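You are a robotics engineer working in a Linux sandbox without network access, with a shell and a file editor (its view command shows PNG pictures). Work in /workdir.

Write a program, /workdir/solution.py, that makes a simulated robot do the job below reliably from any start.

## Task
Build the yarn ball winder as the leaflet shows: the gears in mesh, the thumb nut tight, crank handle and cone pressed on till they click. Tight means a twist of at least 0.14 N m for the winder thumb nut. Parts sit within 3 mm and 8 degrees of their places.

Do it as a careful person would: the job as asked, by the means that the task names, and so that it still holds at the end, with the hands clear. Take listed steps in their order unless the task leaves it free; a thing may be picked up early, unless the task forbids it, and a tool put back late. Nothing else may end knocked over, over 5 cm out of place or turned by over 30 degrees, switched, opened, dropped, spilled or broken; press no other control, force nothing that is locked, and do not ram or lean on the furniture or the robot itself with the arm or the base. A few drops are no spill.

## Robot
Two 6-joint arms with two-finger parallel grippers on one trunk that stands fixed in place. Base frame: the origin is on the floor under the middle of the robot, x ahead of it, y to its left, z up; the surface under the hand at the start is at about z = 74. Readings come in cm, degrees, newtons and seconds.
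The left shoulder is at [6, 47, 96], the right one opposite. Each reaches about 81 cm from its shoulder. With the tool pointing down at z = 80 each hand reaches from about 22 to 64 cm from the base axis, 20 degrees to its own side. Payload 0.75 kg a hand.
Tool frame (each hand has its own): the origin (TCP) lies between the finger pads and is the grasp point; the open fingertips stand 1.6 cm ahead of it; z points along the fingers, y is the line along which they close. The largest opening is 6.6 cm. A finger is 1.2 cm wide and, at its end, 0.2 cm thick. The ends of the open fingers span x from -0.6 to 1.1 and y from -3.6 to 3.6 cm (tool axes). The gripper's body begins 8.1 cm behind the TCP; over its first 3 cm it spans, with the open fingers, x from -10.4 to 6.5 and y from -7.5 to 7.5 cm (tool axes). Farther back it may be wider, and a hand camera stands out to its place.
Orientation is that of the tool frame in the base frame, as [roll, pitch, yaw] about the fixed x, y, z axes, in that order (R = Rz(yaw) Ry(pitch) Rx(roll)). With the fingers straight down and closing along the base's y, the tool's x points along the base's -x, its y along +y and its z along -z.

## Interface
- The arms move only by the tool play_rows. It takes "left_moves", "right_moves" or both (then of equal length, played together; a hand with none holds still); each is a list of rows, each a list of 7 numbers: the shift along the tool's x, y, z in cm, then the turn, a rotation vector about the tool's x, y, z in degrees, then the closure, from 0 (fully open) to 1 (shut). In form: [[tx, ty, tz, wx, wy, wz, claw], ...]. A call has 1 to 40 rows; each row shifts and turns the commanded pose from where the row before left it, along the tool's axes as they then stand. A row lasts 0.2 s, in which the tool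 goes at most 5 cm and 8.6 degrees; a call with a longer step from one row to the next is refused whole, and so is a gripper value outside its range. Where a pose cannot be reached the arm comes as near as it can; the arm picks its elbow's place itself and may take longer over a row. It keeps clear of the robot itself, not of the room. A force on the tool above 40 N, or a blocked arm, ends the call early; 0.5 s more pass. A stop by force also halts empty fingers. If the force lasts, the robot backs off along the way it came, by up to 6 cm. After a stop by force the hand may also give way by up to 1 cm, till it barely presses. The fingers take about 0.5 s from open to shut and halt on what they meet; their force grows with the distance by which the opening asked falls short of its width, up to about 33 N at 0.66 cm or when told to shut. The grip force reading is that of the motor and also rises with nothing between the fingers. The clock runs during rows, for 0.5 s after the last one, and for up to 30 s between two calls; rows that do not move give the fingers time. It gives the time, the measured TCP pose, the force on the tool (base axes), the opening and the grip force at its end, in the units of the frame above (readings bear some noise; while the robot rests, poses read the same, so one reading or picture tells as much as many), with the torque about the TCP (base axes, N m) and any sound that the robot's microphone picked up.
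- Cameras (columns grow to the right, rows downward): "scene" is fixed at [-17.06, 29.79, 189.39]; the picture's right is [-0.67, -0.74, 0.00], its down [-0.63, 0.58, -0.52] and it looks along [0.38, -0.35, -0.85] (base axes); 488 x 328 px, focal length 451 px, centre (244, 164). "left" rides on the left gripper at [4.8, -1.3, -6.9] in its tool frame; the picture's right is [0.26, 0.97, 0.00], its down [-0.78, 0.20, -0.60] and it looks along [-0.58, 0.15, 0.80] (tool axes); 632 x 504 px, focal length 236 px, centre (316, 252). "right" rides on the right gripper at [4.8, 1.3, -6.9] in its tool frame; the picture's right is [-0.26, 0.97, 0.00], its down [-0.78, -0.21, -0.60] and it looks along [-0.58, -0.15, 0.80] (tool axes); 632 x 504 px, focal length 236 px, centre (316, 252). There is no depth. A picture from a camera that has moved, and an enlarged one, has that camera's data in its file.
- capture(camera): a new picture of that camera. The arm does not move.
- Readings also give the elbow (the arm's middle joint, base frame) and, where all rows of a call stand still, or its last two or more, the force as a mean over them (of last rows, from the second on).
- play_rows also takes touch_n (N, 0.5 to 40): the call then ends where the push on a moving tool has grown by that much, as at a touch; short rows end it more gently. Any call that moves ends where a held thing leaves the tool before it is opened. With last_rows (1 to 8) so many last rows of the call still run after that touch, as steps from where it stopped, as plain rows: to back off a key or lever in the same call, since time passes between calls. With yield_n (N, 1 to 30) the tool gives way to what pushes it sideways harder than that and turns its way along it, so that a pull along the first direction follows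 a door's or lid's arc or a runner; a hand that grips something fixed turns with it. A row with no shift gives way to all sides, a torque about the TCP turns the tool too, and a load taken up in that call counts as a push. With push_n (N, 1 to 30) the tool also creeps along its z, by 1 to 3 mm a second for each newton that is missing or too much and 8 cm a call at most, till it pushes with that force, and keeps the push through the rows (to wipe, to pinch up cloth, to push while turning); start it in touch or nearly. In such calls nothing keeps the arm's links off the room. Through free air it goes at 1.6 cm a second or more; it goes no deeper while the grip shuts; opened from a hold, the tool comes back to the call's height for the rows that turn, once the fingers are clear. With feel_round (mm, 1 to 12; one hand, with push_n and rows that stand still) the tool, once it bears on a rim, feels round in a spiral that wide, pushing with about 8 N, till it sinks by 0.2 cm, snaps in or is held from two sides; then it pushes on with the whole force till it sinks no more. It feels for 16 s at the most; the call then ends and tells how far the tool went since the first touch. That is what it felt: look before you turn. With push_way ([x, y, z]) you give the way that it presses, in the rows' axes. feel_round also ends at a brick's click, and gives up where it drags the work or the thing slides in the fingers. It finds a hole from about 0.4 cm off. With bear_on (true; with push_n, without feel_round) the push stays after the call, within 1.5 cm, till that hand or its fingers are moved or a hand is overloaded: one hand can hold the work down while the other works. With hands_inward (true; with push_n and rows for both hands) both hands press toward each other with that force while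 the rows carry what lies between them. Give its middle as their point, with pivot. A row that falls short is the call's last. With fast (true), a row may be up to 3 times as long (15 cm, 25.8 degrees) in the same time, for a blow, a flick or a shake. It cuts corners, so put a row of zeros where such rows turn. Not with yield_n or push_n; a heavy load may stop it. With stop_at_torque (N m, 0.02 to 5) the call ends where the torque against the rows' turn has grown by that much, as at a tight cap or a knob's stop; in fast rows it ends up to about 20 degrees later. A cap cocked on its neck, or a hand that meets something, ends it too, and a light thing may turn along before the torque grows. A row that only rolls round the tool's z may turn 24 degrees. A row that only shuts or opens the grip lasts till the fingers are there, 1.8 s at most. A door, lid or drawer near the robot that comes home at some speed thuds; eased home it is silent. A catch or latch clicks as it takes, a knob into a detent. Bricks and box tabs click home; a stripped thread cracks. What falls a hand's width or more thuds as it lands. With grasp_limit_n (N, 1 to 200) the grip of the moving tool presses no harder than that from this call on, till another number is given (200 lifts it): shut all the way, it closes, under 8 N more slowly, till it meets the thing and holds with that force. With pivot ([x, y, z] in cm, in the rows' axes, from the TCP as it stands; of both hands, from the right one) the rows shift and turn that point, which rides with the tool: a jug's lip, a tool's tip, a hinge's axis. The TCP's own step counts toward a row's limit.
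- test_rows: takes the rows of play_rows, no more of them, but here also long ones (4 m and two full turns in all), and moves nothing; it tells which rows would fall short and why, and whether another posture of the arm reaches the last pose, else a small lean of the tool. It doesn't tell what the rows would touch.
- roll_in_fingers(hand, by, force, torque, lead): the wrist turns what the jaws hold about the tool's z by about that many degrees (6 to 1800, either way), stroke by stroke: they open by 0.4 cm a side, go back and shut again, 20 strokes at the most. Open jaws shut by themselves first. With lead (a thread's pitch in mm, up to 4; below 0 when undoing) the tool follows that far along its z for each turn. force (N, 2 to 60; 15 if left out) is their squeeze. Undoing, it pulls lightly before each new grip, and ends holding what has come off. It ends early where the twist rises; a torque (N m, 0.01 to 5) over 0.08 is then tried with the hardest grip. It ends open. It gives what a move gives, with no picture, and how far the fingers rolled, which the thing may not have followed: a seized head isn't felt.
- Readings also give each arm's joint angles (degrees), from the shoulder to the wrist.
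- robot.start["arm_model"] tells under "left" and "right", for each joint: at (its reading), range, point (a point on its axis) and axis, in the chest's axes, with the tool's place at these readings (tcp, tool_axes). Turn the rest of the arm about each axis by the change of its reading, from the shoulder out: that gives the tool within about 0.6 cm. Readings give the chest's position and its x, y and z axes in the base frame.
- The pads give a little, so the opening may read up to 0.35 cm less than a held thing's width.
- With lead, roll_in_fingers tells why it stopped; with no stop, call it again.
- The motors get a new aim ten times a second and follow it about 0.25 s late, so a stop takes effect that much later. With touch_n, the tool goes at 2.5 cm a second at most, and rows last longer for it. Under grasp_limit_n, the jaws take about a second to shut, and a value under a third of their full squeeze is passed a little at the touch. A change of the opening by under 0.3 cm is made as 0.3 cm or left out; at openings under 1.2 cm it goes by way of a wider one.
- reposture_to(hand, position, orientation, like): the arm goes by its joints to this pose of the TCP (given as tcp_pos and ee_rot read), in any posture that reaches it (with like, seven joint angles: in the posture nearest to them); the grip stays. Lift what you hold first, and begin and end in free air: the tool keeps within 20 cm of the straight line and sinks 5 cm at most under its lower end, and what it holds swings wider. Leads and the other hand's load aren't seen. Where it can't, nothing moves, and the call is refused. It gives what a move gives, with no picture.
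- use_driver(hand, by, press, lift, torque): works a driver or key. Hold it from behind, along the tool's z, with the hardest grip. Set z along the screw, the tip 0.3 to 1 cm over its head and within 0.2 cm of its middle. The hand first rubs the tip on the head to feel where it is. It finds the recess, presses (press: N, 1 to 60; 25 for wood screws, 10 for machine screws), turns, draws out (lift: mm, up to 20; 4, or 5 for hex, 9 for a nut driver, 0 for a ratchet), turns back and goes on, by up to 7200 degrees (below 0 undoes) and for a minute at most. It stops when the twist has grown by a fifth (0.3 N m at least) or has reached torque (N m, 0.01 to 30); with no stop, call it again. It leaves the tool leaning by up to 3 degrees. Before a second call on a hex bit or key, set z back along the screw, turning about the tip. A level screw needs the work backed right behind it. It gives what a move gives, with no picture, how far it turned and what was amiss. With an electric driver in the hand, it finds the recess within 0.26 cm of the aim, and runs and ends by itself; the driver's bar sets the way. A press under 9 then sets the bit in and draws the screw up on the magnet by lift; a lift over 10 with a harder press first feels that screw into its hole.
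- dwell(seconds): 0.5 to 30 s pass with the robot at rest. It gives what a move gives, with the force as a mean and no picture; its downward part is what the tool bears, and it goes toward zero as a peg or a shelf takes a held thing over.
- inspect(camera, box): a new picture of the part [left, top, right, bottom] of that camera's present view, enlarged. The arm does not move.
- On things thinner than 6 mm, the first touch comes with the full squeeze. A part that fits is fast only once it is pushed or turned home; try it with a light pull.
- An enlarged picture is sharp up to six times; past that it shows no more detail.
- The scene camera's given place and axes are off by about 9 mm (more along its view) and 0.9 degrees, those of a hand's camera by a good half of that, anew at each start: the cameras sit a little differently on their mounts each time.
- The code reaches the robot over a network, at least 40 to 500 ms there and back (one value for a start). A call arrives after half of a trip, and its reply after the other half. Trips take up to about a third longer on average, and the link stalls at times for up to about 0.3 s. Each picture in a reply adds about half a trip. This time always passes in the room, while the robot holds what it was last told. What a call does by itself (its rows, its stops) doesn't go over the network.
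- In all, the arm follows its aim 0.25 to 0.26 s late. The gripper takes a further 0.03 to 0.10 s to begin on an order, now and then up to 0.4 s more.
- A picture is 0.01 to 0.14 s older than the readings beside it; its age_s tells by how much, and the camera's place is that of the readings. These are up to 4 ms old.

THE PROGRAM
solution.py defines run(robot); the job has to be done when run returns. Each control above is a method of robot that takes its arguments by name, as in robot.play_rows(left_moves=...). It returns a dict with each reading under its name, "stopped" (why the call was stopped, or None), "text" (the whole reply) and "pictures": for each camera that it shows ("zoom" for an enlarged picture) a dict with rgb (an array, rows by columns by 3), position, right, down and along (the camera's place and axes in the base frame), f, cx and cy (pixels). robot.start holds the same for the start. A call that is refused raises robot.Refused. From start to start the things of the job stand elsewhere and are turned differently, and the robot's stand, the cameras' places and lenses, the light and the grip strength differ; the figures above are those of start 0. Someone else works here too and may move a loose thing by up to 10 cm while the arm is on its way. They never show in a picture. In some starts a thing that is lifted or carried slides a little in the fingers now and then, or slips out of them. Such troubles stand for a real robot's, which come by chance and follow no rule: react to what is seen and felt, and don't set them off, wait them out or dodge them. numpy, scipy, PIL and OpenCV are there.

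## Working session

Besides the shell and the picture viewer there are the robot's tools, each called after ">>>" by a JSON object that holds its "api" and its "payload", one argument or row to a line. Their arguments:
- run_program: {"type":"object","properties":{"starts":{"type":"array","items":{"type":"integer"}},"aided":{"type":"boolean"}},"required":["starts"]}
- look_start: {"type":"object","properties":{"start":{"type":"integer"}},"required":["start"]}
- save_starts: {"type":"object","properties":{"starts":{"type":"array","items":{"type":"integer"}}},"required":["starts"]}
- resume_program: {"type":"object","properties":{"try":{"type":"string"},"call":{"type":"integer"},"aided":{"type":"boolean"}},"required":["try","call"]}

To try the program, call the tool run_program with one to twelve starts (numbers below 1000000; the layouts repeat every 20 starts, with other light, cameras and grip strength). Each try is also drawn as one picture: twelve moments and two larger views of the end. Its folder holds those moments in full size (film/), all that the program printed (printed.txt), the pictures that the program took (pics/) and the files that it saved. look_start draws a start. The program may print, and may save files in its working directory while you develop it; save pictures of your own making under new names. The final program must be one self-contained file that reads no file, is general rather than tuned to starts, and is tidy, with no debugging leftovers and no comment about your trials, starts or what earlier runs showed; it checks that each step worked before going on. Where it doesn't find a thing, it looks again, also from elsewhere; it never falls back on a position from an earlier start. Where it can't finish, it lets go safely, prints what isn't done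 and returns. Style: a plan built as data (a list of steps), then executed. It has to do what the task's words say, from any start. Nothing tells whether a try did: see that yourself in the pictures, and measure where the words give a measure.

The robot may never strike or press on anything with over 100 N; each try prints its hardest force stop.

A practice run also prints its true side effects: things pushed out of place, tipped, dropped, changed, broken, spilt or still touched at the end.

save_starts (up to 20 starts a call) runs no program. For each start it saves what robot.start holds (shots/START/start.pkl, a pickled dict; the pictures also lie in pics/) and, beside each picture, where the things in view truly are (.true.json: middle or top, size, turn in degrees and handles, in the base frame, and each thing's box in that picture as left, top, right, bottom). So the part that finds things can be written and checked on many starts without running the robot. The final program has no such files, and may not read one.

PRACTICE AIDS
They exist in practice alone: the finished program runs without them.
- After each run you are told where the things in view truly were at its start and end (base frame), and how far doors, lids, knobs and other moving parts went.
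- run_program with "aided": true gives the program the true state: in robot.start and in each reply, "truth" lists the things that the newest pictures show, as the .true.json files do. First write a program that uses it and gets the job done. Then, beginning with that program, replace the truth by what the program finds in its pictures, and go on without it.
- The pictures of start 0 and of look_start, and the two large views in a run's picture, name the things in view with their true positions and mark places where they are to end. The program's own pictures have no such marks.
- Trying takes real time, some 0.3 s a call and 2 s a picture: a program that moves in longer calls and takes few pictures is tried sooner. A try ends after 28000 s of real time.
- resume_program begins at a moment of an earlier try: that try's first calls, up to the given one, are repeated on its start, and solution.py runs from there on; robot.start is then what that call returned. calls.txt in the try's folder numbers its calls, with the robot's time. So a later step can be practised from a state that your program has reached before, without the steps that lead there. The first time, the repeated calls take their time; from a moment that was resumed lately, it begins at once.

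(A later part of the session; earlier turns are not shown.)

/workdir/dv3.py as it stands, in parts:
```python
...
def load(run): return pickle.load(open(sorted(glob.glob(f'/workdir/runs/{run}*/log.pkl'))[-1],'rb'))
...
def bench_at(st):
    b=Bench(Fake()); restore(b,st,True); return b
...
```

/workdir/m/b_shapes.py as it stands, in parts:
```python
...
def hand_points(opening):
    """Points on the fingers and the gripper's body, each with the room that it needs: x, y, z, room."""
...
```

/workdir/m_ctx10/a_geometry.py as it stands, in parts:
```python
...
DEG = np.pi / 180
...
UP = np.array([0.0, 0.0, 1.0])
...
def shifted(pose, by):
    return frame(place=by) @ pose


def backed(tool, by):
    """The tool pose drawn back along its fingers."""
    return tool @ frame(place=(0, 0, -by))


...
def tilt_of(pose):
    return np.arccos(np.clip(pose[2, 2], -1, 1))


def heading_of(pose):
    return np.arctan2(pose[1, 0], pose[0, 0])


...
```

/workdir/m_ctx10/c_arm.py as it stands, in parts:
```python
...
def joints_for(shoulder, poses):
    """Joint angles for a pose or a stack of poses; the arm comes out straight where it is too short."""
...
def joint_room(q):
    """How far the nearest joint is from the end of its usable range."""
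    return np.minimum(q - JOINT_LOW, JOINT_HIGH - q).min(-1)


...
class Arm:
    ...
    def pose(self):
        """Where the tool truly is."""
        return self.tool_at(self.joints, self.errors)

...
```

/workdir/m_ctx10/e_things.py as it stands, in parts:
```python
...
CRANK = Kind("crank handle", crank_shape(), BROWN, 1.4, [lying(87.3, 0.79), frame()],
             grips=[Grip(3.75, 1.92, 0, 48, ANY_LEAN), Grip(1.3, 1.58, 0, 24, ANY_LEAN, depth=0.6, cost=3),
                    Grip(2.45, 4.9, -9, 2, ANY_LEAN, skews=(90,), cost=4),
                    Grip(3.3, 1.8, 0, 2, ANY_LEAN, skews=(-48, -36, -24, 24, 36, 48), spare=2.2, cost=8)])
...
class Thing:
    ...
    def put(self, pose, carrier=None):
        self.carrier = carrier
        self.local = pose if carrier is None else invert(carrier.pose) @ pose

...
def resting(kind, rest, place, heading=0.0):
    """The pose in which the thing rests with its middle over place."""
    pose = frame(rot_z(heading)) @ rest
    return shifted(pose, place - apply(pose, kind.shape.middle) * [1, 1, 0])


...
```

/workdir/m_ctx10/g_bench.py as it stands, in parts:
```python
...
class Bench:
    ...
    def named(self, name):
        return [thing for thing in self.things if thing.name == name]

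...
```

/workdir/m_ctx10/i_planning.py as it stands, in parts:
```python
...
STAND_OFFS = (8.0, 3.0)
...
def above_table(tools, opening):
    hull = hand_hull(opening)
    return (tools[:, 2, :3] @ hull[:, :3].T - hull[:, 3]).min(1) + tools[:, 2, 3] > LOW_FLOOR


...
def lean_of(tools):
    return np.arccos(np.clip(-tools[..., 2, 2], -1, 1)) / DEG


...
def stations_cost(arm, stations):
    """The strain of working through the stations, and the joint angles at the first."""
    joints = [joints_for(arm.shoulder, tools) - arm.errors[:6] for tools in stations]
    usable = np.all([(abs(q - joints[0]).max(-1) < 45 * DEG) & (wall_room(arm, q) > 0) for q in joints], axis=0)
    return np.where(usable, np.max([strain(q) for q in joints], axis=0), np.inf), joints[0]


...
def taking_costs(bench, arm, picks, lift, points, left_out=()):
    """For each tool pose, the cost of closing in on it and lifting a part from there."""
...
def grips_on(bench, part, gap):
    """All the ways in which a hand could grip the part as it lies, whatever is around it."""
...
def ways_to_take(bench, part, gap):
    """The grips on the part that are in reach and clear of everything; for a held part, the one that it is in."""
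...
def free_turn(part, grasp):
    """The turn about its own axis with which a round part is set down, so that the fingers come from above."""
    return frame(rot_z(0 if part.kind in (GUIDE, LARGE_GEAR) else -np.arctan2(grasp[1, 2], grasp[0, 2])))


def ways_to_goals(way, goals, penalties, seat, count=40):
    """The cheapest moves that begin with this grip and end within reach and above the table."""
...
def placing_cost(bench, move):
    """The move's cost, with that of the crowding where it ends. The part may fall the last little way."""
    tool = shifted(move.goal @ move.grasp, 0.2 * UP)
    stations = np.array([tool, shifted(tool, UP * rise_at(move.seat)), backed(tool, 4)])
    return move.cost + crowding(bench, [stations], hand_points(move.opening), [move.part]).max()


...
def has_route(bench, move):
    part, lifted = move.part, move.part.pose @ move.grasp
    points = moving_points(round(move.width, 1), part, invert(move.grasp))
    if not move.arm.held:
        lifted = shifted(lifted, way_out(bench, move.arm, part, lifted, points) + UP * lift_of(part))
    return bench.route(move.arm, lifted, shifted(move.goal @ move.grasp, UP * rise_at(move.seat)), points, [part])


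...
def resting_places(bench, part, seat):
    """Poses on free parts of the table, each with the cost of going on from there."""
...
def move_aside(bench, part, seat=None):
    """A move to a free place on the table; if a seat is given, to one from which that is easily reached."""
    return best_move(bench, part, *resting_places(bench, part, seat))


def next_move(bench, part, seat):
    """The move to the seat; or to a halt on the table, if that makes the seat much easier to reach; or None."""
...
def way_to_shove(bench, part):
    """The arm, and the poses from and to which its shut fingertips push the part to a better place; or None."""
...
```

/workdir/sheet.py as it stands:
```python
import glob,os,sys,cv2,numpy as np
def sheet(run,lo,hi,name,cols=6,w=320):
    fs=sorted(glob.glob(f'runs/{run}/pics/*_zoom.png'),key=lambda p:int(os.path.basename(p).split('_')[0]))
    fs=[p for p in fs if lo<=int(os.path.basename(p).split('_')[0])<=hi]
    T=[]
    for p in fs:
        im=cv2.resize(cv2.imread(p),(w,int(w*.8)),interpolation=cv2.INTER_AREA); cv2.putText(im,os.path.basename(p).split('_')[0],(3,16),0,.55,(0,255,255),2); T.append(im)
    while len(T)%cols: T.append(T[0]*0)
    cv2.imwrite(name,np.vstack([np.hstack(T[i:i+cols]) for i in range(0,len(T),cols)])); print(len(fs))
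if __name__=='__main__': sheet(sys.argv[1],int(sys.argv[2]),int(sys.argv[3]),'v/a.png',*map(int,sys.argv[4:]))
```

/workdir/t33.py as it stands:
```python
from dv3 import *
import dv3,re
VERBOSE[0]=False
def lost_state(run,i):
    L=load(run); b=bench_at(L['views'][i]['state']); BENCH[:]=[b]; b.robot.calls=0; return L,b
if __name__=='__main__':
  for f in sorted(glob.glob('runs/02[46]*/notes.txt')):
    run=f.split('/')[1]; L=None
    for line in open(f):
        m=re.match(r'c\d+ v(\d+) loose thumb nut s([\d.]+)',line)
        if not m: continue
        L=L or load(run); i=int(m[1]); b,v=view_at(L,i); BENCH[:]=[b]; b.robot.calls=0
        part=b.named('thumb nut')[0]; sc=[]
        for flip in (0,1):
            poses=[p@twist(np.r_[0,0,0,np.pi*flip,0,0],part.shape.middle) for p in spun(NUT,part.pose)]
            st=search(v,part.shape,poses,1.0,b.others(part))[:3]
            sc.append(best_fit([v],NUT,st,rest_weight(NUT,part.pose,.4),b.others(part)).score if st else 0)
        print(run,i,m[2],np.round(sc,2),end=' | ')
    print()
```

View /workdir/v/a.png

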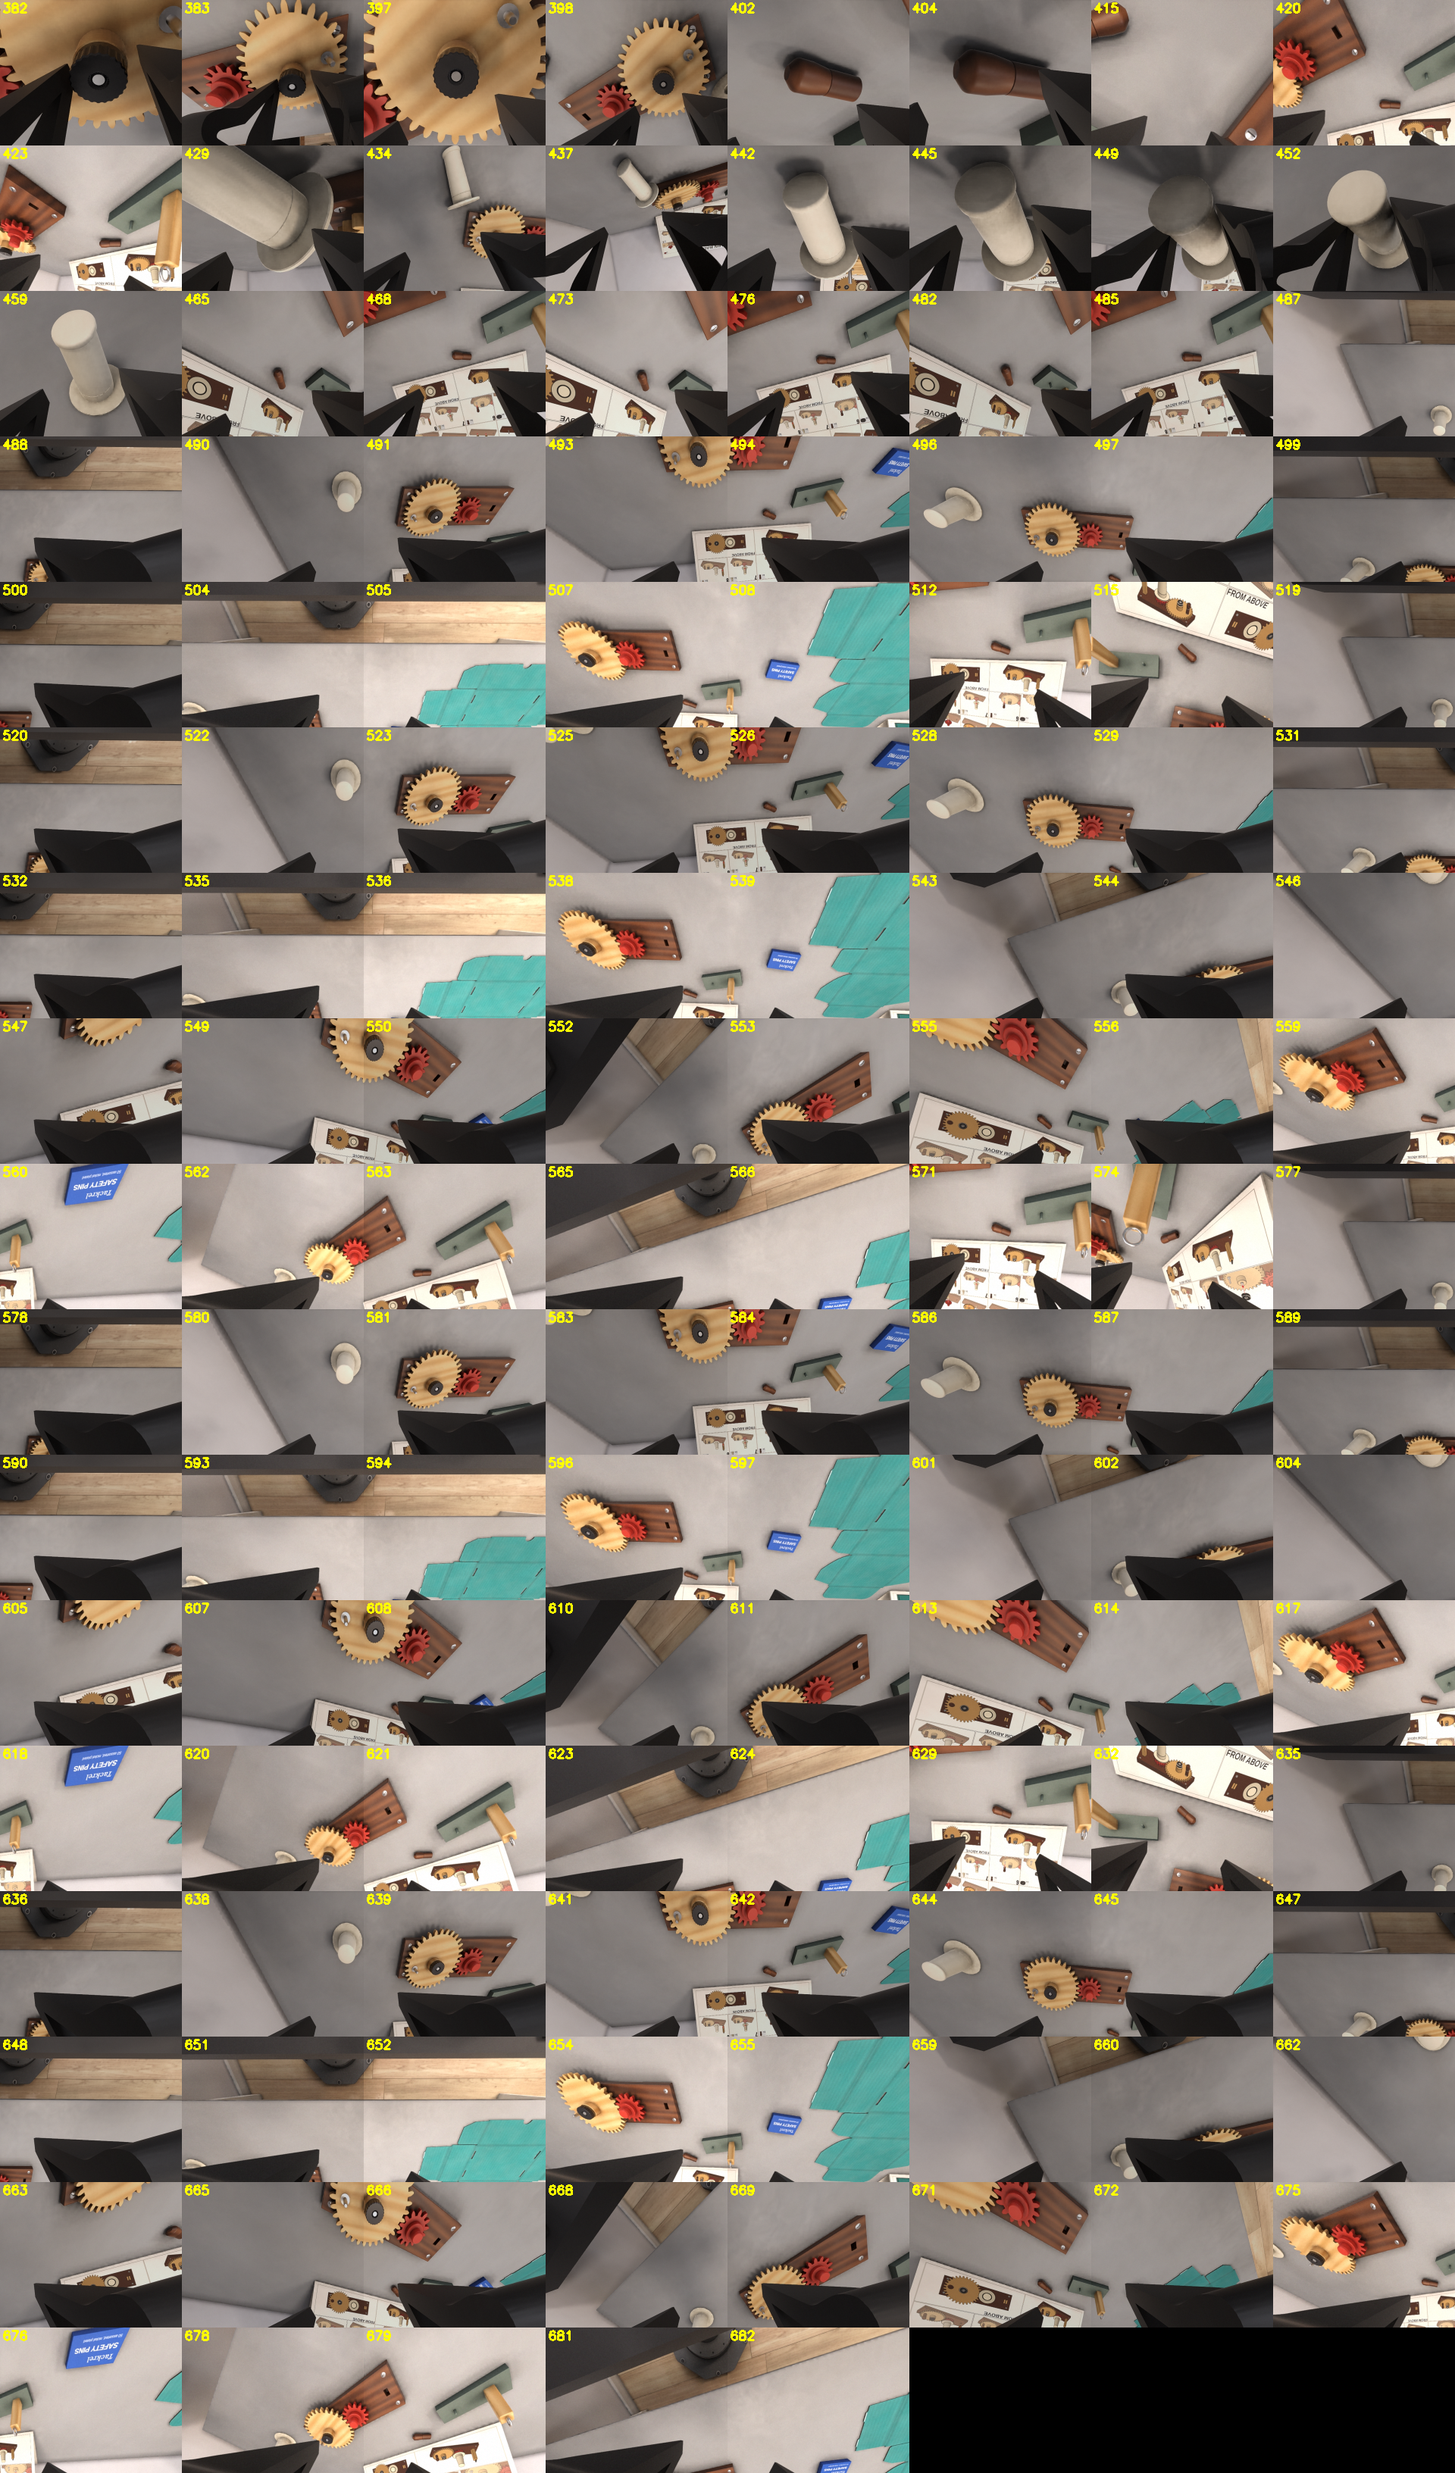

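```bash
cd /workdir && grep -H -B4 -A2 "grip .* 4.90" runs/0[2-4]*/notes.txt | grep -v "^--" | sed 's/runs.//; s/.notes.txt//' | cut -c1-190 | tail -90; grep -c "missed the crank" runs/0[34]*/printed.txt | grep -v ":0"; sed -n 372,392p runs/046_start127/calls.txt; ls -d runs/*start{7,27,47,67,87,107} 2>/dev/null; sed -n 1,40p t86.py | cut -c1-220
```

```text
032_start65-c439 v148 move crank handle right take table 16 3 8.23 6.20 [ 45.45 -17.84  74.91] [ 52.22 -39.12  74.79] 87
032_start65-c443 v149 loose crank handle s0.70 n78 d[0.03 0.16 0.  ] [-3.3  1.1 -0.6]
032_start65-c445 v150 loose crank handle s0.62 n73 d[-0.04 -0.04  0.01] [-0.2 -0.4  0.3]
032_start65-c447 v150 arrive [ 0.09 -0.04 -0.03]
032_start65:c448 v150 grip 4.83 4.90
032_start65-c450 v151 held crank handle s0.67 n49 d[ 0.02 -0.01  0.04] [ -3.8 -17.6   2.1]
032_start65-c450 v151 move crank handle right held table 17 5 4.07 6.10 [ 45.3  -17.83  76.22] [ 52.22 -39.12  74.79] 87
032_start66-c1670 v386 move crank handle right take table 8 3 7.93 6.20 [21.07 -7.84 74.91] [ 29.78 -22.38  74.79] 87
032_start66-c1674 v387 loose crank handle s0.60 n73 d[ 0.06 -0.1   0.05] [ 2.5  0.1 -1.5]
032_start66-c1676 v388 loose crank handle s0.56 n71 d[ 0.08 -0.05  0.15] [-4.1  0.1  1.8]
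032_start66-c1677 v388 arrive [ 0.05 -0.04 -0.07]
032_start66:c1678 v388 grip 4.84 4.90
032_start66-c1680 v389 held crank handle s0.54 n51 d[-0.04  0.02 -0.07] [ 0.8 12.   0.5]
032_start66-c1680 v389 move crank handle right held table 8 2 3.78 6.10 [21.1  -7.88 76.59] [ 29.78 -22.38  74.79] 87
runs/046_start127/printed.txt:1
372 717.0 s reposture_to
373 720.8 s play_rows
374 727.7 s play_rows
375 728.9 s play_rows
376 729.0 s inspect
377 733.1 s play_rows
378 734.1 s play_rows
379 734.2 s inspect
380 746.8 s play_rows
381 751.6 s play_rows
382 753.5 s play_rows
383 754.7 s play_rows
384 754.8 s inspect
385 755.9 s reposture_to
386 759.7 s play_rows
387 764.6 s play_rows
388 765.8 s play_rows
389 765.9 s inspect
390 770.8 s play_rows
391 771.8 s play_rows
392 771.9 s inspect
runs/012_start7
runs/026_start7
runs/027_start27
runs/030_start47
runs/032_start67
runs/035_start87
runs/042_start107
from t33 import *
n=0
for f in sorted(glob.glob('runs/03[04]*/log.pkl')):
    L=pickle.load(open(f,'rb')); last=None
    for i,v in enumerate(L['views']):
        st=v['state']
        if not st: continue
        held=[a['held'] for a in st['arms']]
        now=any(h is not None for h in held)
        if now and not last:
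            b=bench_at(st); arm=b.arm; p=arm.held
            if p is not None and p.middle[2]<80:
                tool=shifted(arm.pose,-UP*(lift_of(p)+.5)); n+=1
                s=way_out(b,arm,p,tool,moving_points(round(arm.opening,1),p,p.local))
                if s.any(): print(f,i,p.name,p.middle,s,round(lean_of(tool)))
        last=now
print(n)
```

```bash
cd /workdir && python sheet.py 046_start127 402 415 3 632; grep -n -A10 "def crank_shape" m/b_shapes.py; grep -n -A32 "def finger_solids\|def hand_points" m/b_shapes.py | head -70; sed -n 110,192p m/c_arm.py
```

```text
3
170:def crank_shape():
171-    """The knob's two shoulders are rounded; they show only where they form its outline."""
172-    shape = Shape().lathe([(0.79, 0), (0.79, 2.37)], outline=10)
173-    shape.lathe([(0.79, 2.37), (0.96, 3.5), (0.95, 4.3), (0.42, 4.9)], outline=4)
174-    for z, bulge in product((3.5, 4.2), (-0.3, 0.3)):
175-        shape.loop(circle(0.65, z, 16), bulge)
176-    return shape.ring(0.79, 0, 24).ring(0.79, 2.37, 16).ring(0.42, 4.9, 12).ring(0.39, 0, 12)
177-
178-
179-def cone_shape():
180-    shape = Shape().lathe([(3.5, 0), (3.5, 0.31)], outline=0).lathe([(2, 0.31), (2, 1.76)], outline=3)
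222:def finger_solids(opening):
223-    """What the fingers hide from the hand's own camera."""
224-    shape = Shape()
225-    sections = ((1.6, -0.1, 0.87, 0.0, 0.21), (-4.0, -2.3, 2.4, 0.4, 2.9), (-9.0, -2.5, 2.6, 0.4, 3.6))
226-    for side in (-1, 1):
227-        shape.solid([[x, side * (opening / 2 + y), z] for z, x0, x1, y0, y1 in sections
228-                     for x in (x0, x1) for y in (y0, y1)])
229-    return shape
230-
231-
232-@cache
233:def hand_points(opening):
234-    """Points on the fingers and the gripper's body, each with the room that it needs: x, y, z, room."""
235-    points = []
236-    for back in (0, 0.4, 0.8, 1.3, 1.9, 2.6, 3.4, 4.3, 5.3, 6.5, 8):
237-        for x in np.linspace(max(-0.6 - 0.27 * back, -2.6), 0.9 + 0.21 * back, 3 if back < 3 else 5):
238-            for y in np.linspace(0.1 * min(back, 4), 0.3 + 0.43 * back, 2 if back < 3 else 4):
239-                points += [[x, side * (opening / 2 + y), 1.6 - back, 0.08 + 0.05 * back] for side in (-1, 1)]
240-    for box in (((-3.5, 3.5), (-7.5, 7.5), (-11, -8.1)), ((-10.4, -3.5), (-3, 3), (-14, -8.1)),
241-                ((3.5, 6.5), (-2.5, 2.5), (-11, -6.5)), ((-3.5, 3.5), (-3.5, 3.5), (-22, -12))):
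242-        xs, ys, zs = [np.linspace(low, high, int((high - low) / 1.4) + 2) for low, high in box]
243-        points += [[x, y, z, 0.4] for x in xs for y in ys for z in zs
244-                   if x in box[0] or y in box[1] or z in box[2]]
245-    return np.array(points)
246-
                steps = np.array([np.r_[step[:3, 3], turn_vector(step[:3, :3]) / DEG] for step in steps])
                if (np.linalg.norm(steps.reshape(-1, 2, 3), axis=2) < (4.8, 8.4)).all():
                    break
            rows += [[*map(float, step), self.claw] for step in steps]
            last = order
        return rows

    def play(self, orders, rest=1):
        rows, short = self.rows_to(orders) + [[0.0] * 6 + [self.claw]] * rest, False
        for first in range(0, len(rows), 40):
            self.read(self.robot.play_rows(**{self.side + "_moves": rows[first:first + 40]}))
            short |= "out of reach" in self.reply["text"]
            if self.reply["stopped"]:
                why = self.reply["stopped"]
                self.anchor()
                raise Setback(f"the {self.side} arm {why}")
        if short:
            self.anchor()
        elif len(orders):
            self.order = orders[-1]

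    def anchor(self):
        """Makes the commanded pose known again by ordering the pose that the arm already has."""
        self.order = self.joints
        try:
            self.read(self.robot.reposture_to(hand=self.side, position=list(self.reply[self.side + "_tcp_pos"]),
                                              orientation=list(self.reply[self.side + "_ee_rot"])))
        except self.robot.Refused:
            pass

    def follow(self, path, rest=1):
        """Leads the joint readings along the path, ordering each joint ahead by its friction."""
        orders, last = [], self.joints
        for q in path:
            moves = abs(q - last) > 0.05 * DEG
            self.falling = np.where(moves, q < last, self.falling)
            last = np.where(moves, q, last)
            orders.append(q - np.where(self.falling, self.lag[1], self.lag[0]))
        self.play(orders, rest)

    def learn_lag(self):
        """Call this after a gentle move through free air."""
        surprise = self.joints - self.order - np.where(self.falling, self.lag[1], self.lag[0])
        self.lag += np.clip(surprise, -DEG, DEG) * np.where([~self.falling, self.falling], 0.8, 0.4)
        self.lag[1] = np.maximum(self.lag[1], self.lag[0] + 0.1 * DEG)

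    def glide(self, goal, step=1.0, must=False):
        """Moves the tool along a straight line, step cm a row. If it must, it goes as near as it can."""
        start = self.pose
        way = difference(goal, start, start[:3, 3])
        count = int(max(np.linalg.norm(way[:3]) / step, np.linalg.norm(way[3:]) / (4 * DEG))) + 1
        shares = np.r_[np.arange(1, count) / count, 1 - 0.3 / count, 1]
        path = np.array([self.joints_at(twist(way * share, start[:3, 3]) @ start) for share in shares])
        if joint_room(path).min() < -6 * DEG and not must:
            raise Setback(f"the {self.side} arm cannot reach that far")
        self.follow(np.clip(path, JOINT_LOW - 7 * DEG, JOINT_HIGH + 7 * DEG))

    def settle(self, goal, point=(0, 0, 0), within=0.05, tries=5, step=1.0):
        """Glides to the goal through free air and corrects until the given point of the tool is there."""
        for _ in range(tries):
            self.glide(goal, step)
            self.learn_lag()
            miss = apply(self.pose, point) - apply(goal, point)
            if np.hypot(*miss[:2]) < within and abs(miss[2]) < 2 * within:
                break

    def roll(self, angle, step, **stop):
        """Turns the wrist alone, by step a row; returns whether a stop ended the turn."""
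        count = int(np.ceil(abs(angle) / step))
        rows = [[0.0] * 5 + [float(angle / count / DEG), self.claw]] * count + [[0.0] * 6 + [self.claw]]
        self.read(self.robot.play_rows(**{self.side + "_moves": rows}, **stop))
        self.order = self.joints if self.reply["stopped"] else self.order + np.r_[np.zeros(5), angle]
        return bool(self.reply["stopped"])

    def push(self, force):
        """Presses straight down with that force."""
        self.read(self.robot.play_rows(**{self.side + "_moves": [[0.0] * 6 + [self.claw]] * 8},
                                       push_n=force, push_way=[float(share) for share in -self.pose[2, :3]]))

    def grip(self, opening):
        self.claw = float(np.clip(1 - opening / FULL_OPENING, 0, 1))
        self.play([], rest=2)
```

View /workdir/v/a.png

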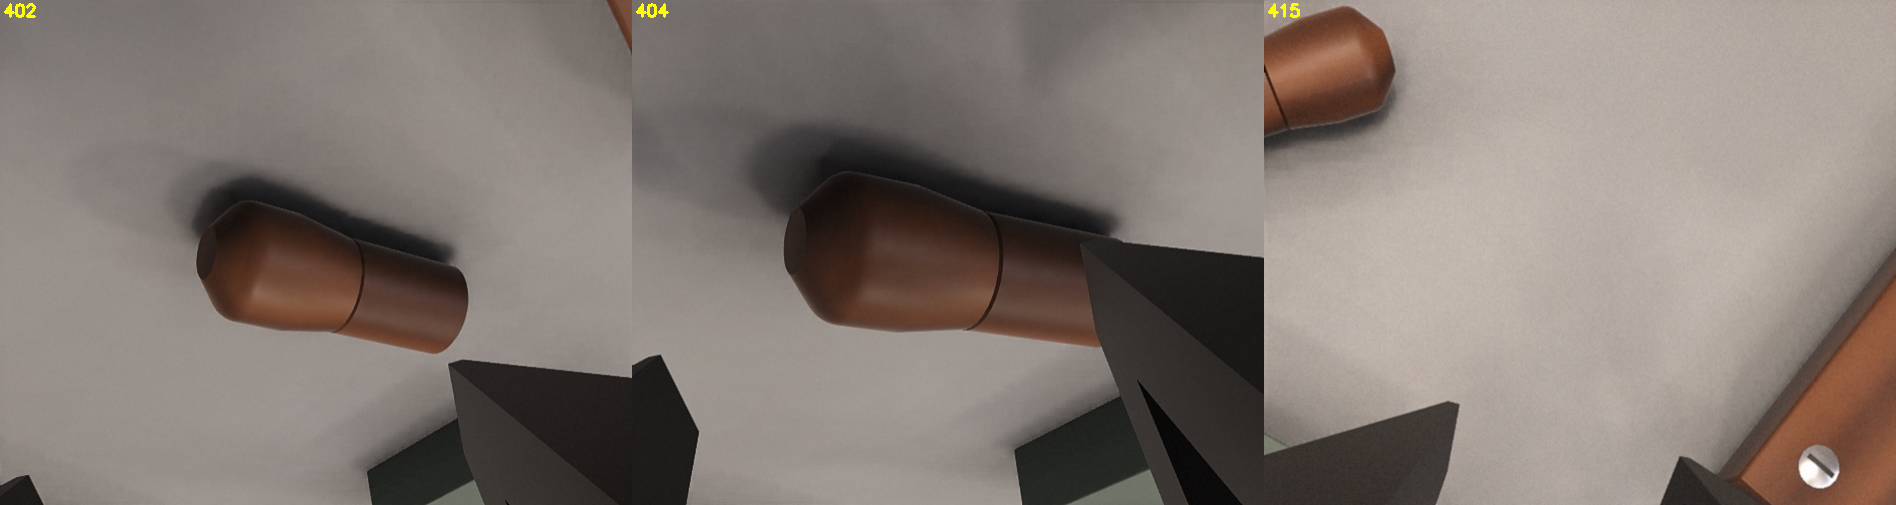

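```bash
cd /workdir && for n in 402 404 415 420 423; do cat runs/046_start127/pics/${n}_zoom.json; echo; done; sed -n 355,376p runs/046_start127/calls.txt; grep -H "move crank\|found crank" runs/{027_start27,030_start47,032_start67,035_start87}/notes.txt | sed 's/runs.//; s/.notes.txt//' | cut -c1-170; echo; grep -h "move crank.* take" runs/03[0-8]*/notes.txt | awk '{print $6,$8,$9,$10,$11,$12}' | sort -k6 | awk '{c[$6]++} END{for(k in c) print k,c[k]}'; grep -h "move crank.* take" runs/03[0-8]*/notes.txt | awk '$12!=3.22' | cut -c1-150
```

```text
{"position": [52.12, -13.17, 85.29], "right": [-0.8033, 0.5874, 0.0987], "down": [0.2411, 0.169, 0.9557], "along": [0.5446, 0.7915, -0.2775], "f": 942.9, "cx": 316.0, "cy": 640.0, "age_s": 0.117}
{"position": [53.01, -10.45, 81.66], "right": [-0.7891, 0.607, 0.0945], "down": [0.2486, 0.1749, 0.9527], "along": [0.5617, 0.7753, -0.2888], "f": 942.9, "cx": 316.0, "cy": 520.0, "age_s": 0.13}
{"position": [56.9, 7.86, 90.64], "right": [-0.7257, -0.6483, 0.2305], "down": [-0.6734, 0.7381, -0.0444], "along": [-0.1414, -0.1874, -0.972], "f": 742.5, "cx": 287.6, "cy": 545.0, "age_s": 0.108}
{"position": [44.35, 9.32, 99.42], "right": [0.4139, 0.8951, -0.1658], "down": [0.5491, -0.1001, 0.8298], "along": [0.7261, -0.4345, -0.5328], "f": 459.8, "cx": 331.6, "cy": 491.6, "age_s": 0.122}
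{"position": [44.72, 20.77, 90.16], "right": [0.6983, 0.664, -0.2673], "down": [0.2636, 0.1087, 0.9585], "along": [0.6654, -0.7398, -0.0991], "f": 455.2, "cx": 289.9, "cy": 486.6, "age_s": 0.12}
355 669.8 s inspect
356 680.5 s play_rows
357 681.5 s play_rows
358 682.7 s play_rows
359 682.8 s inspect
360 685.1 s play_rows
361 685.2 s inspect
362 687.7 s play_rows
363 688.9 s play_rows
364 689.7 s reposture_to
365 691.8 s play_rows
366 695.6 s play_rows
367 706.4 s play_rows
368 713.4 s play_rows
369 714.6 s play_rows
370 715.8 s play_rows
371 715.9 s inspect
372 717.0 s reposture_to
373 720.8 s play_rows
374 727.7 s play_rows
375 728.9 s play_rows
376 729.0 s inspect
027_start27:c52 v23 found crank handle 0.90 [58.8  -1.38 74.91] 87.30
027_start27:c324 v118 move crank handle right take seat 36 66 23.76 4.60 [58.8  -1.38 74.91] [ 49.14 -23.54  78.13] 0
027_start27:c334 v121 move crank handle right held table 35 52 1.46 3.00 [58.58 -1.7  76.63] [31.  -9.5 74. ] 0
027_start27:c346 v123 move crank handle right take seat 0 0 0.18 3.22 [30.94 -9.27 76.59] [ 49.14 -23.54  78.13] 0
027_start27:c356 v126 move crank handle right held seat 1 0 0.08 2.90 [30.93 -9.06 78.4 ] [ 49.14 -23.54  78.13] 0
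030_start47:c57 v26 found crank handle 0.91 [58.37 -1.18 74.91] 87.30
030_start47:c366 v133 move crank handle right take seat 36 66 22.27 4.60 [58.37 -1.18 74.91] [ 48.95 -23.15  78.13] 0
030_start47:c376 v136 move crank handle right held table 36 54 1.94 3.10 [58.55 -1.12 76.61] [ 41. -42.  74.] 0
030_start47:c386 v138 move crank handle right take seat 0 0 0.22 3.22 [ 42.05 -41.7   76.5 ] [ 48.95 -23.15  78.13] 0
030_start47:c396 v141 move crank handle right held seat 0 1 0.10 2.90 [ 42.07 -41.55  78.25] [ 48.95 -23.15  78.13] 0
032_start67:c57 v26 found crank handle 0.91 [58.44 -1.34 74.91] 87.30
032_start67:c408 v137 move crank handle right take seat 36 66 22.08 4.60 [58.44 -1.34 74.91] [ 44.41 -21.67  78.19] 0
032_start67:c418 v140 move crank handle right held table 37 54 1.72 3.00 [58.7  -1.23 76.7 ] [36. -2. 74.] 0
032_start67:c427 v142 move crank handle right take seat 0 0 0.27 3.22 [36.15 -1.86 76.67] [ 44.41 -21.67  78.19] 0
032_start67:c438 v145 move crank handle right held seat 0 1 0.08 2.90 [36.27 -1.84 78.28] [ 44.41 -21.67  78.19] 0
032_start67:c452 v147 found crank handle 0.85 [ 38.86 -15.52  74.91] 87.30
032_start67:c452 v147 move crank handle right take table 35 52 2.01 3.22 [ 38.86 -15.52  74.91] [ 33.5 -14.5  74. ] 0
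032_start67:c462 v150 move crank handle right held table 35 52 1.39 3.00 [ 38.85 -15.8   76.37] [ 33.5 -22.   74. ] 0
032_start67:c471 v152 move crank handle right take seat 0 0 0.19 3.22 [ 33.68 -21.81  76.47] [ 44.41 -21.67  78.19] 0
032_start67:c481 v155 move crank handle right held seat 0 1 0.07 2.90 [ 33.76 -21.77  78.2 ] [ 44.41 -21.67  78.19] 0

3.22 110
2.52 4
6.20 2
4.60 2
2.88 1
c361 v125 move crank handle right take table 15 3 7.30 2.52 [ 44.6  -16.24  74.91] [ 52.22 -34.88  74.79] 87
c366 v133 move crank handle right take seat 36 66 22.27 4.60 [58.37 -1.18 74.91] [ 48.95 -23.15  78.13] 0
c289 v109 move crank handle left take table 35 35 9.11 2.88 [53.6   1.42 74.91] [35.62  1.72 74.79] 87
c415 v143 move crank handle right take table 15 3 7.30 2.52 [ 44.51 -16.48  74.91] [ 40.62 -15.72  74.79] 87
c439 v148 move crank handle right take table 16 3 8.23 6.20 [ 45.45 -17.84  74.91] [ 52.22 -39.12  74.79] 87
c1670 v386 move crank handle right take table 8 3 7.93 6.20 [21.07 -7.84 74.91] [ 29.78 -22.38  74.79] 87
c408 v137 move crank handle right take seat 36 66 22.08 4.60 [58.44 -1.34 74.91] [ 44.41 -21.67  78.19] 0
c83 v34 move crank handle right take table 21 27 24.46 2.52 [42.8  -3.25 75.54] [ 37.22 -29.12  74.79] 87
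c57 v26 move crank handle left take table 45 21 29.34 2.52 [42.83 -3.22 75.49] [38.12 11.72 74.79] 87grep: runs/035_start87/notes.txt: No such file or directory
```

```bash
cd /workdir && cat > t96.py <<'EOF'
from t33 import *
L=load('032_start67'); b=bench_at(L['views'][137]['state']); BENCH[:]=[b]; b.robot.calls=0
for t in b.things: print(t.name,t.middle,round(heading_of(t.pose)/DEG))
part=b.named('crank handle')[0]; seat=[s for k,s in SEATS if k is CRANK][0]
def report():
    print('crank',part.middle,part.pose[:3,2])
    for gap in (1.3,.6):
      for g in grips_on(b,part,gap):
        picks=part.pose@g.grasp
        st=[picks,shifted(picks,UP*1.2)]+[backed(picks,by) for by in STAND_OFFS]
        c=stations_cost(g.arm,st)[0]; ok=np.isfinite(c)
        room=np.min([b.room(t[ok],hand_points(g.opening)) for t in st],axis=0) if ok.any() else np.zeros(0)
        tc=taking_costs(b,g.arm,picks,1.2,hand_points(g.opening))
        k=np.argsort(tc)[:3]
        print(gap,g.arm.side,g.opening,len(picks),'reach',ok.sum(),'room',np.sort(room)[-3:],'cost',tc[k],lean_of(picks[k]),'skew',np.arcsin(g.grasp[k,2,1])/DEG,'lean in part',lean_of(g.grasp[k]))
report()
t=time.time(); m=next_move(b,part,seat); print(m.arm.side,m.opening,m.cost,bool(m.seat),time.time()-t)
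m=move_aside(b,part,seat); print(m.arm.side,m.opening,m.cost,bool(m.seat),np.arcsin(m.grasp[2,1])/DEG)
part.put(resting(CRANK,CRANK.rests[0],np.array([65.2,.5,74]),-29*DEG)); report(); print(way_to_shove(b,part))
EOF
time python t96.py; sed -n 60,142p m/g_bench.py; grep -n -A8 "^def strain\|^def wall_room" m/*.py
```

```text
robot's deck [-0.75  0.   82.  ] 0
base [ 48.021 -12.819  77.499] -91
leaflet [80.498 -3.898 87.337] -90
holder [59.475 12.158 75.6  ] -79
yarn guide [58.915 15.105 79.75 ] -79
small gear [48.053 -9.796 79.002] -8
cone [ 45.044 -30.437  76.495] -13
spacer [48.057 -9.793 76.502] -16
thumb nut [ 47.942 -19.033  81.302] 26
crank handle [58.44  -1.336 74.905] -66
spacer [ 47.951 -19.028  76.492] -31
large gear [ 47.947 -19.03   78.692] -143
crank [58.44  -1.336 74.905] [ 0.403 -0.914  0.047]
1.3 right 3.22 47 reach 0 room [] cost [inf inf inf] [41.3 35.3 29.3] skew [0. 0. 0.] lean in part [46. 52. 58.]
1.3 left 3.22 47 reach 0 room [] cost [inf inf inf] [41.3 35.3 29.3] skew [0. 0. 0.] lean in part [46. 52. 58.]
1.3 right 2.88 20 reach 0 room [] cost [inf inf inf] [35.3 29.3 21.3] skew [0. 0. 0.] lean in part [52. 58. 66.]
1.3 left 2.88 20 reach 0 room [] cost [inf inf inf] [35.3 29.3 21.3] skew [0. 0. 0.] lean in part [52. 58. 66.]
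1.3 right 6.2 10 reach 0 room [] cost [inf inf inf] [16.22   8.441  2.7  ] skew [90. 90. 90.] lean in part [90. 90. 90.]
1.3 left 6.2 10 reach 0 room [] cost [inf inf inf] [16.22   8.441  2.7  ] skew [90. 90. 90.] lean in part [90. 90. 90.]
1.3 right 5.3 124 reach 0 room [] cost [inf inf inf] [30.253 22.279 14.331] skew [-48. -48. -48.] lean in part [69.232 74.207 79.372]
1.3 left 5.3 124 reach 1 room [0.366] cost [3.315   inf   inf] [42.478 30.253 14.331] skew [-24. -48. -48.] lean in part [125.96   69.232  79.372]
0.6 right 2.52 59 reach 0 room [] cost [inf inf inf] [41.3 35.3 29.3] skew [0. 0. 0.] lean in part [46. 52. 58.]
0.6 left 2.52 59 reach 0 room [] cost [inf inf inf] [41.3 35.3 29.3] skew [0. 0. 0.] lean in part [46. 52. 58.]
0.6 right 2.18 20 reach 0 room [] cost [inf inf inf] [35.3 29.3 21.3] skew [0. 0. 0.] lean in part [52. 58. 66.]
0.6 left 2.18 20 reach 0 room [] cost [inf inf inf] [35.3 29.3 21.3] skew [0. 0. 0.] lean in part [52. 58. 66.]
0.6 right 5.5 14 reach 0 room [] cost [inf inf inf] [24.142 16.22   8.441] skew [90. 90. 90.] lean in part [90. 90. 90.]
0.6 left 5.5 14 reach 0 room [] cost [inf inf inf] [24.142 16.22   8.441] skew [90. 90. 90.] lean in part [90. 90. 90.]
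0.6 right 4.6 132 reach 4 room [-0.791 -0.069  0.072] cost [ 2.259 17.97     inf] [36.241 41.84  22.279] skew [-48. -36. -48.] lean in part [65.672 55.806 74.207]
0.6 left 4.6 132 reach 1 room [0.366] cost [3.355   inf   inf] [42.478 36.241 22.279] skew [-24. -48. -48.] lean in part [125.96   65.672  74.207]
right 4.6 22.116251386323064 True 5.007059097290039
right 4.6 30.928270056102523 False -36.0
crank [65.2    0.5   74.905] [ 0.874 -0.484  0.047]
1.3 right 3.22 47 reach 0 room [] cost [inf inf inf] [41.3 35.3 29.3] skew [0. 0. 0.] lean in part [46. 52. 58.]
1.3 left 3.22 47 reach 0 room [] cost [inf inf inf] [41.3 35.3 29.3] skew [0. 0. 0.] lean in part [46. 52. 58.]
1.3 right 2.88 20 reach 0 room [] cost [inf inf inf] [35.3 29.3 21.3] skew [0. 0. 0.] lean in part [52. 58. 66.]
1.3 left 2.88 20 reach 0 room [] cost [inf inf inf] [35.3 29.3 21.3] skew [0. 0. 0.] lean in part [52. 58. 66.]
1.3 right 6.2 10 reach 0 room [] cost [inf inf inf] [16.22   8.441  2.7  ] skew [90. 90. 90.] lean in part [90. 90. 90.]
1.3 left 6.2 10 reach 0 room [] cost [inf inf inf] [16.22   8.441  2.7  ] skew [90. 90. 90.] lean in part [90. 90. 90.]
1.3 right 5.3 124 reach 0 room [] cost [inf inf inf] [30.253 22.279 14.331] skew [-48. -48. -48.] lean in part [69.232 74.207 79.372]
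1.3 left 5.3 124 reach 0 room [] cost [inf inf inf] [30.253 22.279 14.331] skew [-48. -48. -48.] lean in part [69.232 74.207 79.372]
0.6 right 2.52 59 reach 0 room [] cost [inf inf inf] [41.3 35.3 29.3] skew [0. 0. 0.] lean in part [46. 52. 58.]
0.6 left 2.52 59 reach 0 room [] cost [inf inf inf] [41.3 35.3 29.3] skew [0. 0. 0.] lean in part [46. 52. 58.]
0.6 right 2.18 20 reach 0 room [] cost [inf inf inf] [35.3 29.3 21.3] skew [0. 0. 0.] lean in part [52. 58. 66.]
0.6 left 2.18 20 reach 0 room [] cost [inf inf inf] [35.3 29.3 21.3] skew [0. 0. 0.] lean in part [52. 58. 66.]
0.6 right 5.5 14 reach 0 room [] cost [inf inf inf] [24.142 16.22   8.441] skew [90. 90. 90.] lean in part [90. 90. 90.]
0.6 left 5.5 14 reach 0 room [] cost [inf inf inf] [24.142 16.22   8.441] skew [90. 90. 90.] lean in part [90. 90. 90.]
0.6 right 4.6 132 reach 0 room [] cost [inf inf inf] [36.241 30.253 22.279] skew [-48. -48. -48.] lean in part [65.672 69.232 74.207]
0.6 left 4.6 132 reach 0 room [] cost [inf inf inf] [36.241 30.253 22.279] skew [-48. -48. -48.] lean in part [65.672 69.232 74.207]
None
        for thing in self.others(*left_out):
            local = apply(invert(thing.pose), places)
            near = ((local > thing.shape.corners.min(0) - 3) & (local < thing.shape.corners.max(0) + 3)).all(-1)
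            if near.any():
                gaps[near] = np.minimum(gaps[near], thing.shape.distance(local[near]))
        return np.minimum(gaps - points[:, 3], 2).min(1)

    def route(self, arm, start, goal, points, left_out=(), detours=PLAIN_WAYS):
        """The lowest clear way between two tool poses, as joint angles at its corners; or None."""
        ends = np.array([start, goal])
        at_ends = self.room(ends, points, left_out) - 0.15
        for (back, aside, widening, margin), level in product(detours, TRAVEL_LEVELS):
            if 0 < level < ends[:, 2, 3].min():
                continue
            drawn_back = backed(start, back)
            raised = [shifted(pose, aside + UP * max(level - pose[2, 3], 0)) for pose in (drawn_back, goal)]
            middle = [np.clip(arm.joints_at(pose), JOINT_LOW, JOINT_HIGH) for pose in (drawn_back, *raised)]
            corners = [arm.joints_at(start), *middle, arm.joints_at(goal)]
            path = np.array(eased(corners, 1.5 * DEG))
            if wall_room(arm, path).min() < min(*wall_room(arm, path[[0, -1]]), 0) - 0.3:
                continue
            tools = np.array([arm.tool_at(q, arm.errors) for q in path])
            gone = np.linalg.norm(tools[:, None, :3, 3] - ends[:, :3, 3], axis=2)
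            if (self.room(tools, points, left_out) >= np.minimum((at_ends + widening * gone).min(1), margin)).all():
                return corners
        return None

    def travel(self, arm, goal):
        """Takes the hand, with whatever it holds, to the goal; the other hand gets out of its way first."""
        for other in self.arms:
            if other is not arm and np.linalg.norm((other.pose - PARKING[other.side])[:3, 3]) > 4:
                self.arm = other
                self.go(other, PARKING[other.side])
        self.arm = arm
        self.go(arm, goal)

    def go(self, arm, goal):
        points = moving_points(round(arm.opening, 1), arm.held, arm.held and arm.held.local)
        corners = self.route(arm, arm.pose, goal, points, [arm.held], ALL_WAYS)
        if corners is None:
            raise Setback(f"the {arm.side} hand has no clear way")
        arm.follow(eased(corners, (3 if arm.held else 4) * DEG), rest=2)
        arm.learn_lag()


def near_twins(a, b):
    return a.kind is b.kind and np.linalg.norm(a.middle - b.middle) < 1.5


def eased(corners, step):
    """Joint angles along the corners, about step apart, slowing down at each corner."""
    path = [corners[0]]
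    for a, b in zip(corners, corners[1:]):
        span = abs((b - a) * [1, 1, 1, 0.6, 0.6, 0.5]).max()
        if span > 0.05 * DEG:
            shares = np.linspace(0, 1, int(span / step) + 4)[1:]
            path += [a + (b - a) * share ** 2 * (3 - 2 * share) for share in shares]
    return path


def skin_points(thing, pose):
    """Points all over the thing at this pose; they need no room around them."""
    skin = apply(pose, np.r_[thing.shape.corners, thing.shape.points])
    return np.c_[skin, np.zeros(len(skin))]


def moving_points(opening, held=None, local=None):
    """The points of the hand, and of the thing that it holds at the pose local."""
    if held is None:
        return hand_points(opening)
    return np.r_[hand_points(opening), skin_points(held, local)]


def wall_room(arm, q):
    """By how much the upper arm keeps further from the wall than it has to."""
    swing = np.sin(q[..., 0]) * np.sin(q[..., 1] + ELBOW_BEND * (q[..., 1] > 0))
    return arm.shoulder[1] + UPPER_ARM * swing - WALL - 6


def strain(q):
    """The cost of a posture: it rises near the ends of the joints' ranges, and is infinite beyond them."""
    room = np.minimum(q - JOINT_LOW, JOINT_HIGH - q).clip(-DEG) / DEG
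    return np.where(room.min(-1) > -1, (np.exp(-room / 10) + 8 * np.exp(-room / 1.5)).sum(-1), np.inf)
m/g_bench.py:133:def wall_room(arm, q):
m/g_bench.py-134-    """By how much the upper arm keeps further from the wall than it has to."""
m/g_bench.py-135-    swing = np.sin(q[..., 0]) * np.sin(q[..., 1] + ELBOW_BEND * (q[..., 1] > 0))
m/g_bench.py-136-    return arm.shoulder[1] + UPPER_ARM * swing - WALL - 6
m/g_bench.py-137-
m/g_bench.py-138-
m/g_bench.py:139:def strain(q):
m/g_bench.py-140-    """The cost of a posture: it rises near the ends of the joints' ranges, and is infinite beyond them."""
m/g_bench.py-141-    room = np.minimum(q - JOINT_LOW, JOINT_HIGH - q).clip(-DEG) / DEG
m/g_bench.py-142-    return np.where(room.min(-1) > -1, (np.exp(-room / 10) + 8 * np.exp(-room / 1.5)).sum(-1), np.inf)
real	0m15.712s
user	0m18.630s
sys	0m0.515s
```

```bash
cd /workdir && cat > t97.py <<'EOF'
from t33 import *
L=load('032_start67'); b=bench_at(L['views'][137]['state']); BENCH[:]=[b]; b.robot.calls=0
part=b.named('crank handle')[0]; seat=[s for k,s in SEATS if k is CRANK][0]
goals,pen=resting_places(b,part,seat)
tl=np.array([tilt_of(g) for g in goals])/DEG
for t in np.unique(tl.round()): print('tilt',t,np.sort(pen[tl.round()==t])[[0,10,100,-1]])
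for gap in (1.3,.6):
  for w in ways_to_take(b,part,gap):
    ms=ways_to_goals(w,goals,pen,None)
    print(gap,w.arm.side,w.opening,round(w.cost,1),round(np.arcsin(w.grasp[2,1])/DEG),len(ms),[(round(m.cost,1),round(placing_cost(b,m),1),bool(has_route(b,m))) for m in ms[:3]])
    tools=goals@free_turn(part,w.grasp)@w.grasp
    print('   lean',np.unique(lean_of(tools).round()),'above',above_table(tools,w.opening).sum(), 'pick', (part.pose@w.grasp)[:3,3], (part.pose@w.grasp)[:3,2], joint_room(joints_for(w.arm.shoulder,part.pose@w.grasp))/DEG)
EOF
time python t97.py
```

```text
tilt 0.0 [ 0.475  0.555  0.676 15.649]
tilt 87.0 [ 3.812  3.9    4.181 19.458]
1.3 left 5.3 11.3 -24 0 []
   lean [ 39. 126.] above 0 pick [58.289 -1.637 75.99 ] [ 0.49  -0.464 -0.738] 1.1635090645100825
0.6 right 4.6 26.0 -36 40 [(np.float64(27.8), np.float64(inf), False), (np.float64(27.9), np.float64(inf), True), (np.float64(27.9), np.float64(27.9), True)]
   lean [31. 56.] above 600 pick [58.61  -2.775 76.01 ] [ 0.161  0.647 -0.745] -0.5601935318601176
0.6 right 4.6 10.3 -48 0 []
   lean [22. 66.] above 0 pick [58.514 -2.615 76.061] [ 0.268  0.527 -0.807] 2.4775594144117874
0.6 left 4.6 11.4 -24 0 []
   lean [ 39. 126.] above 0 pick [58.294 -1.642 75.983] [ 0.49  -0.464 -0.738] 1.135037010930866
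real	0m8.121s
user	0m9.960s
sys	0m0.331s
```

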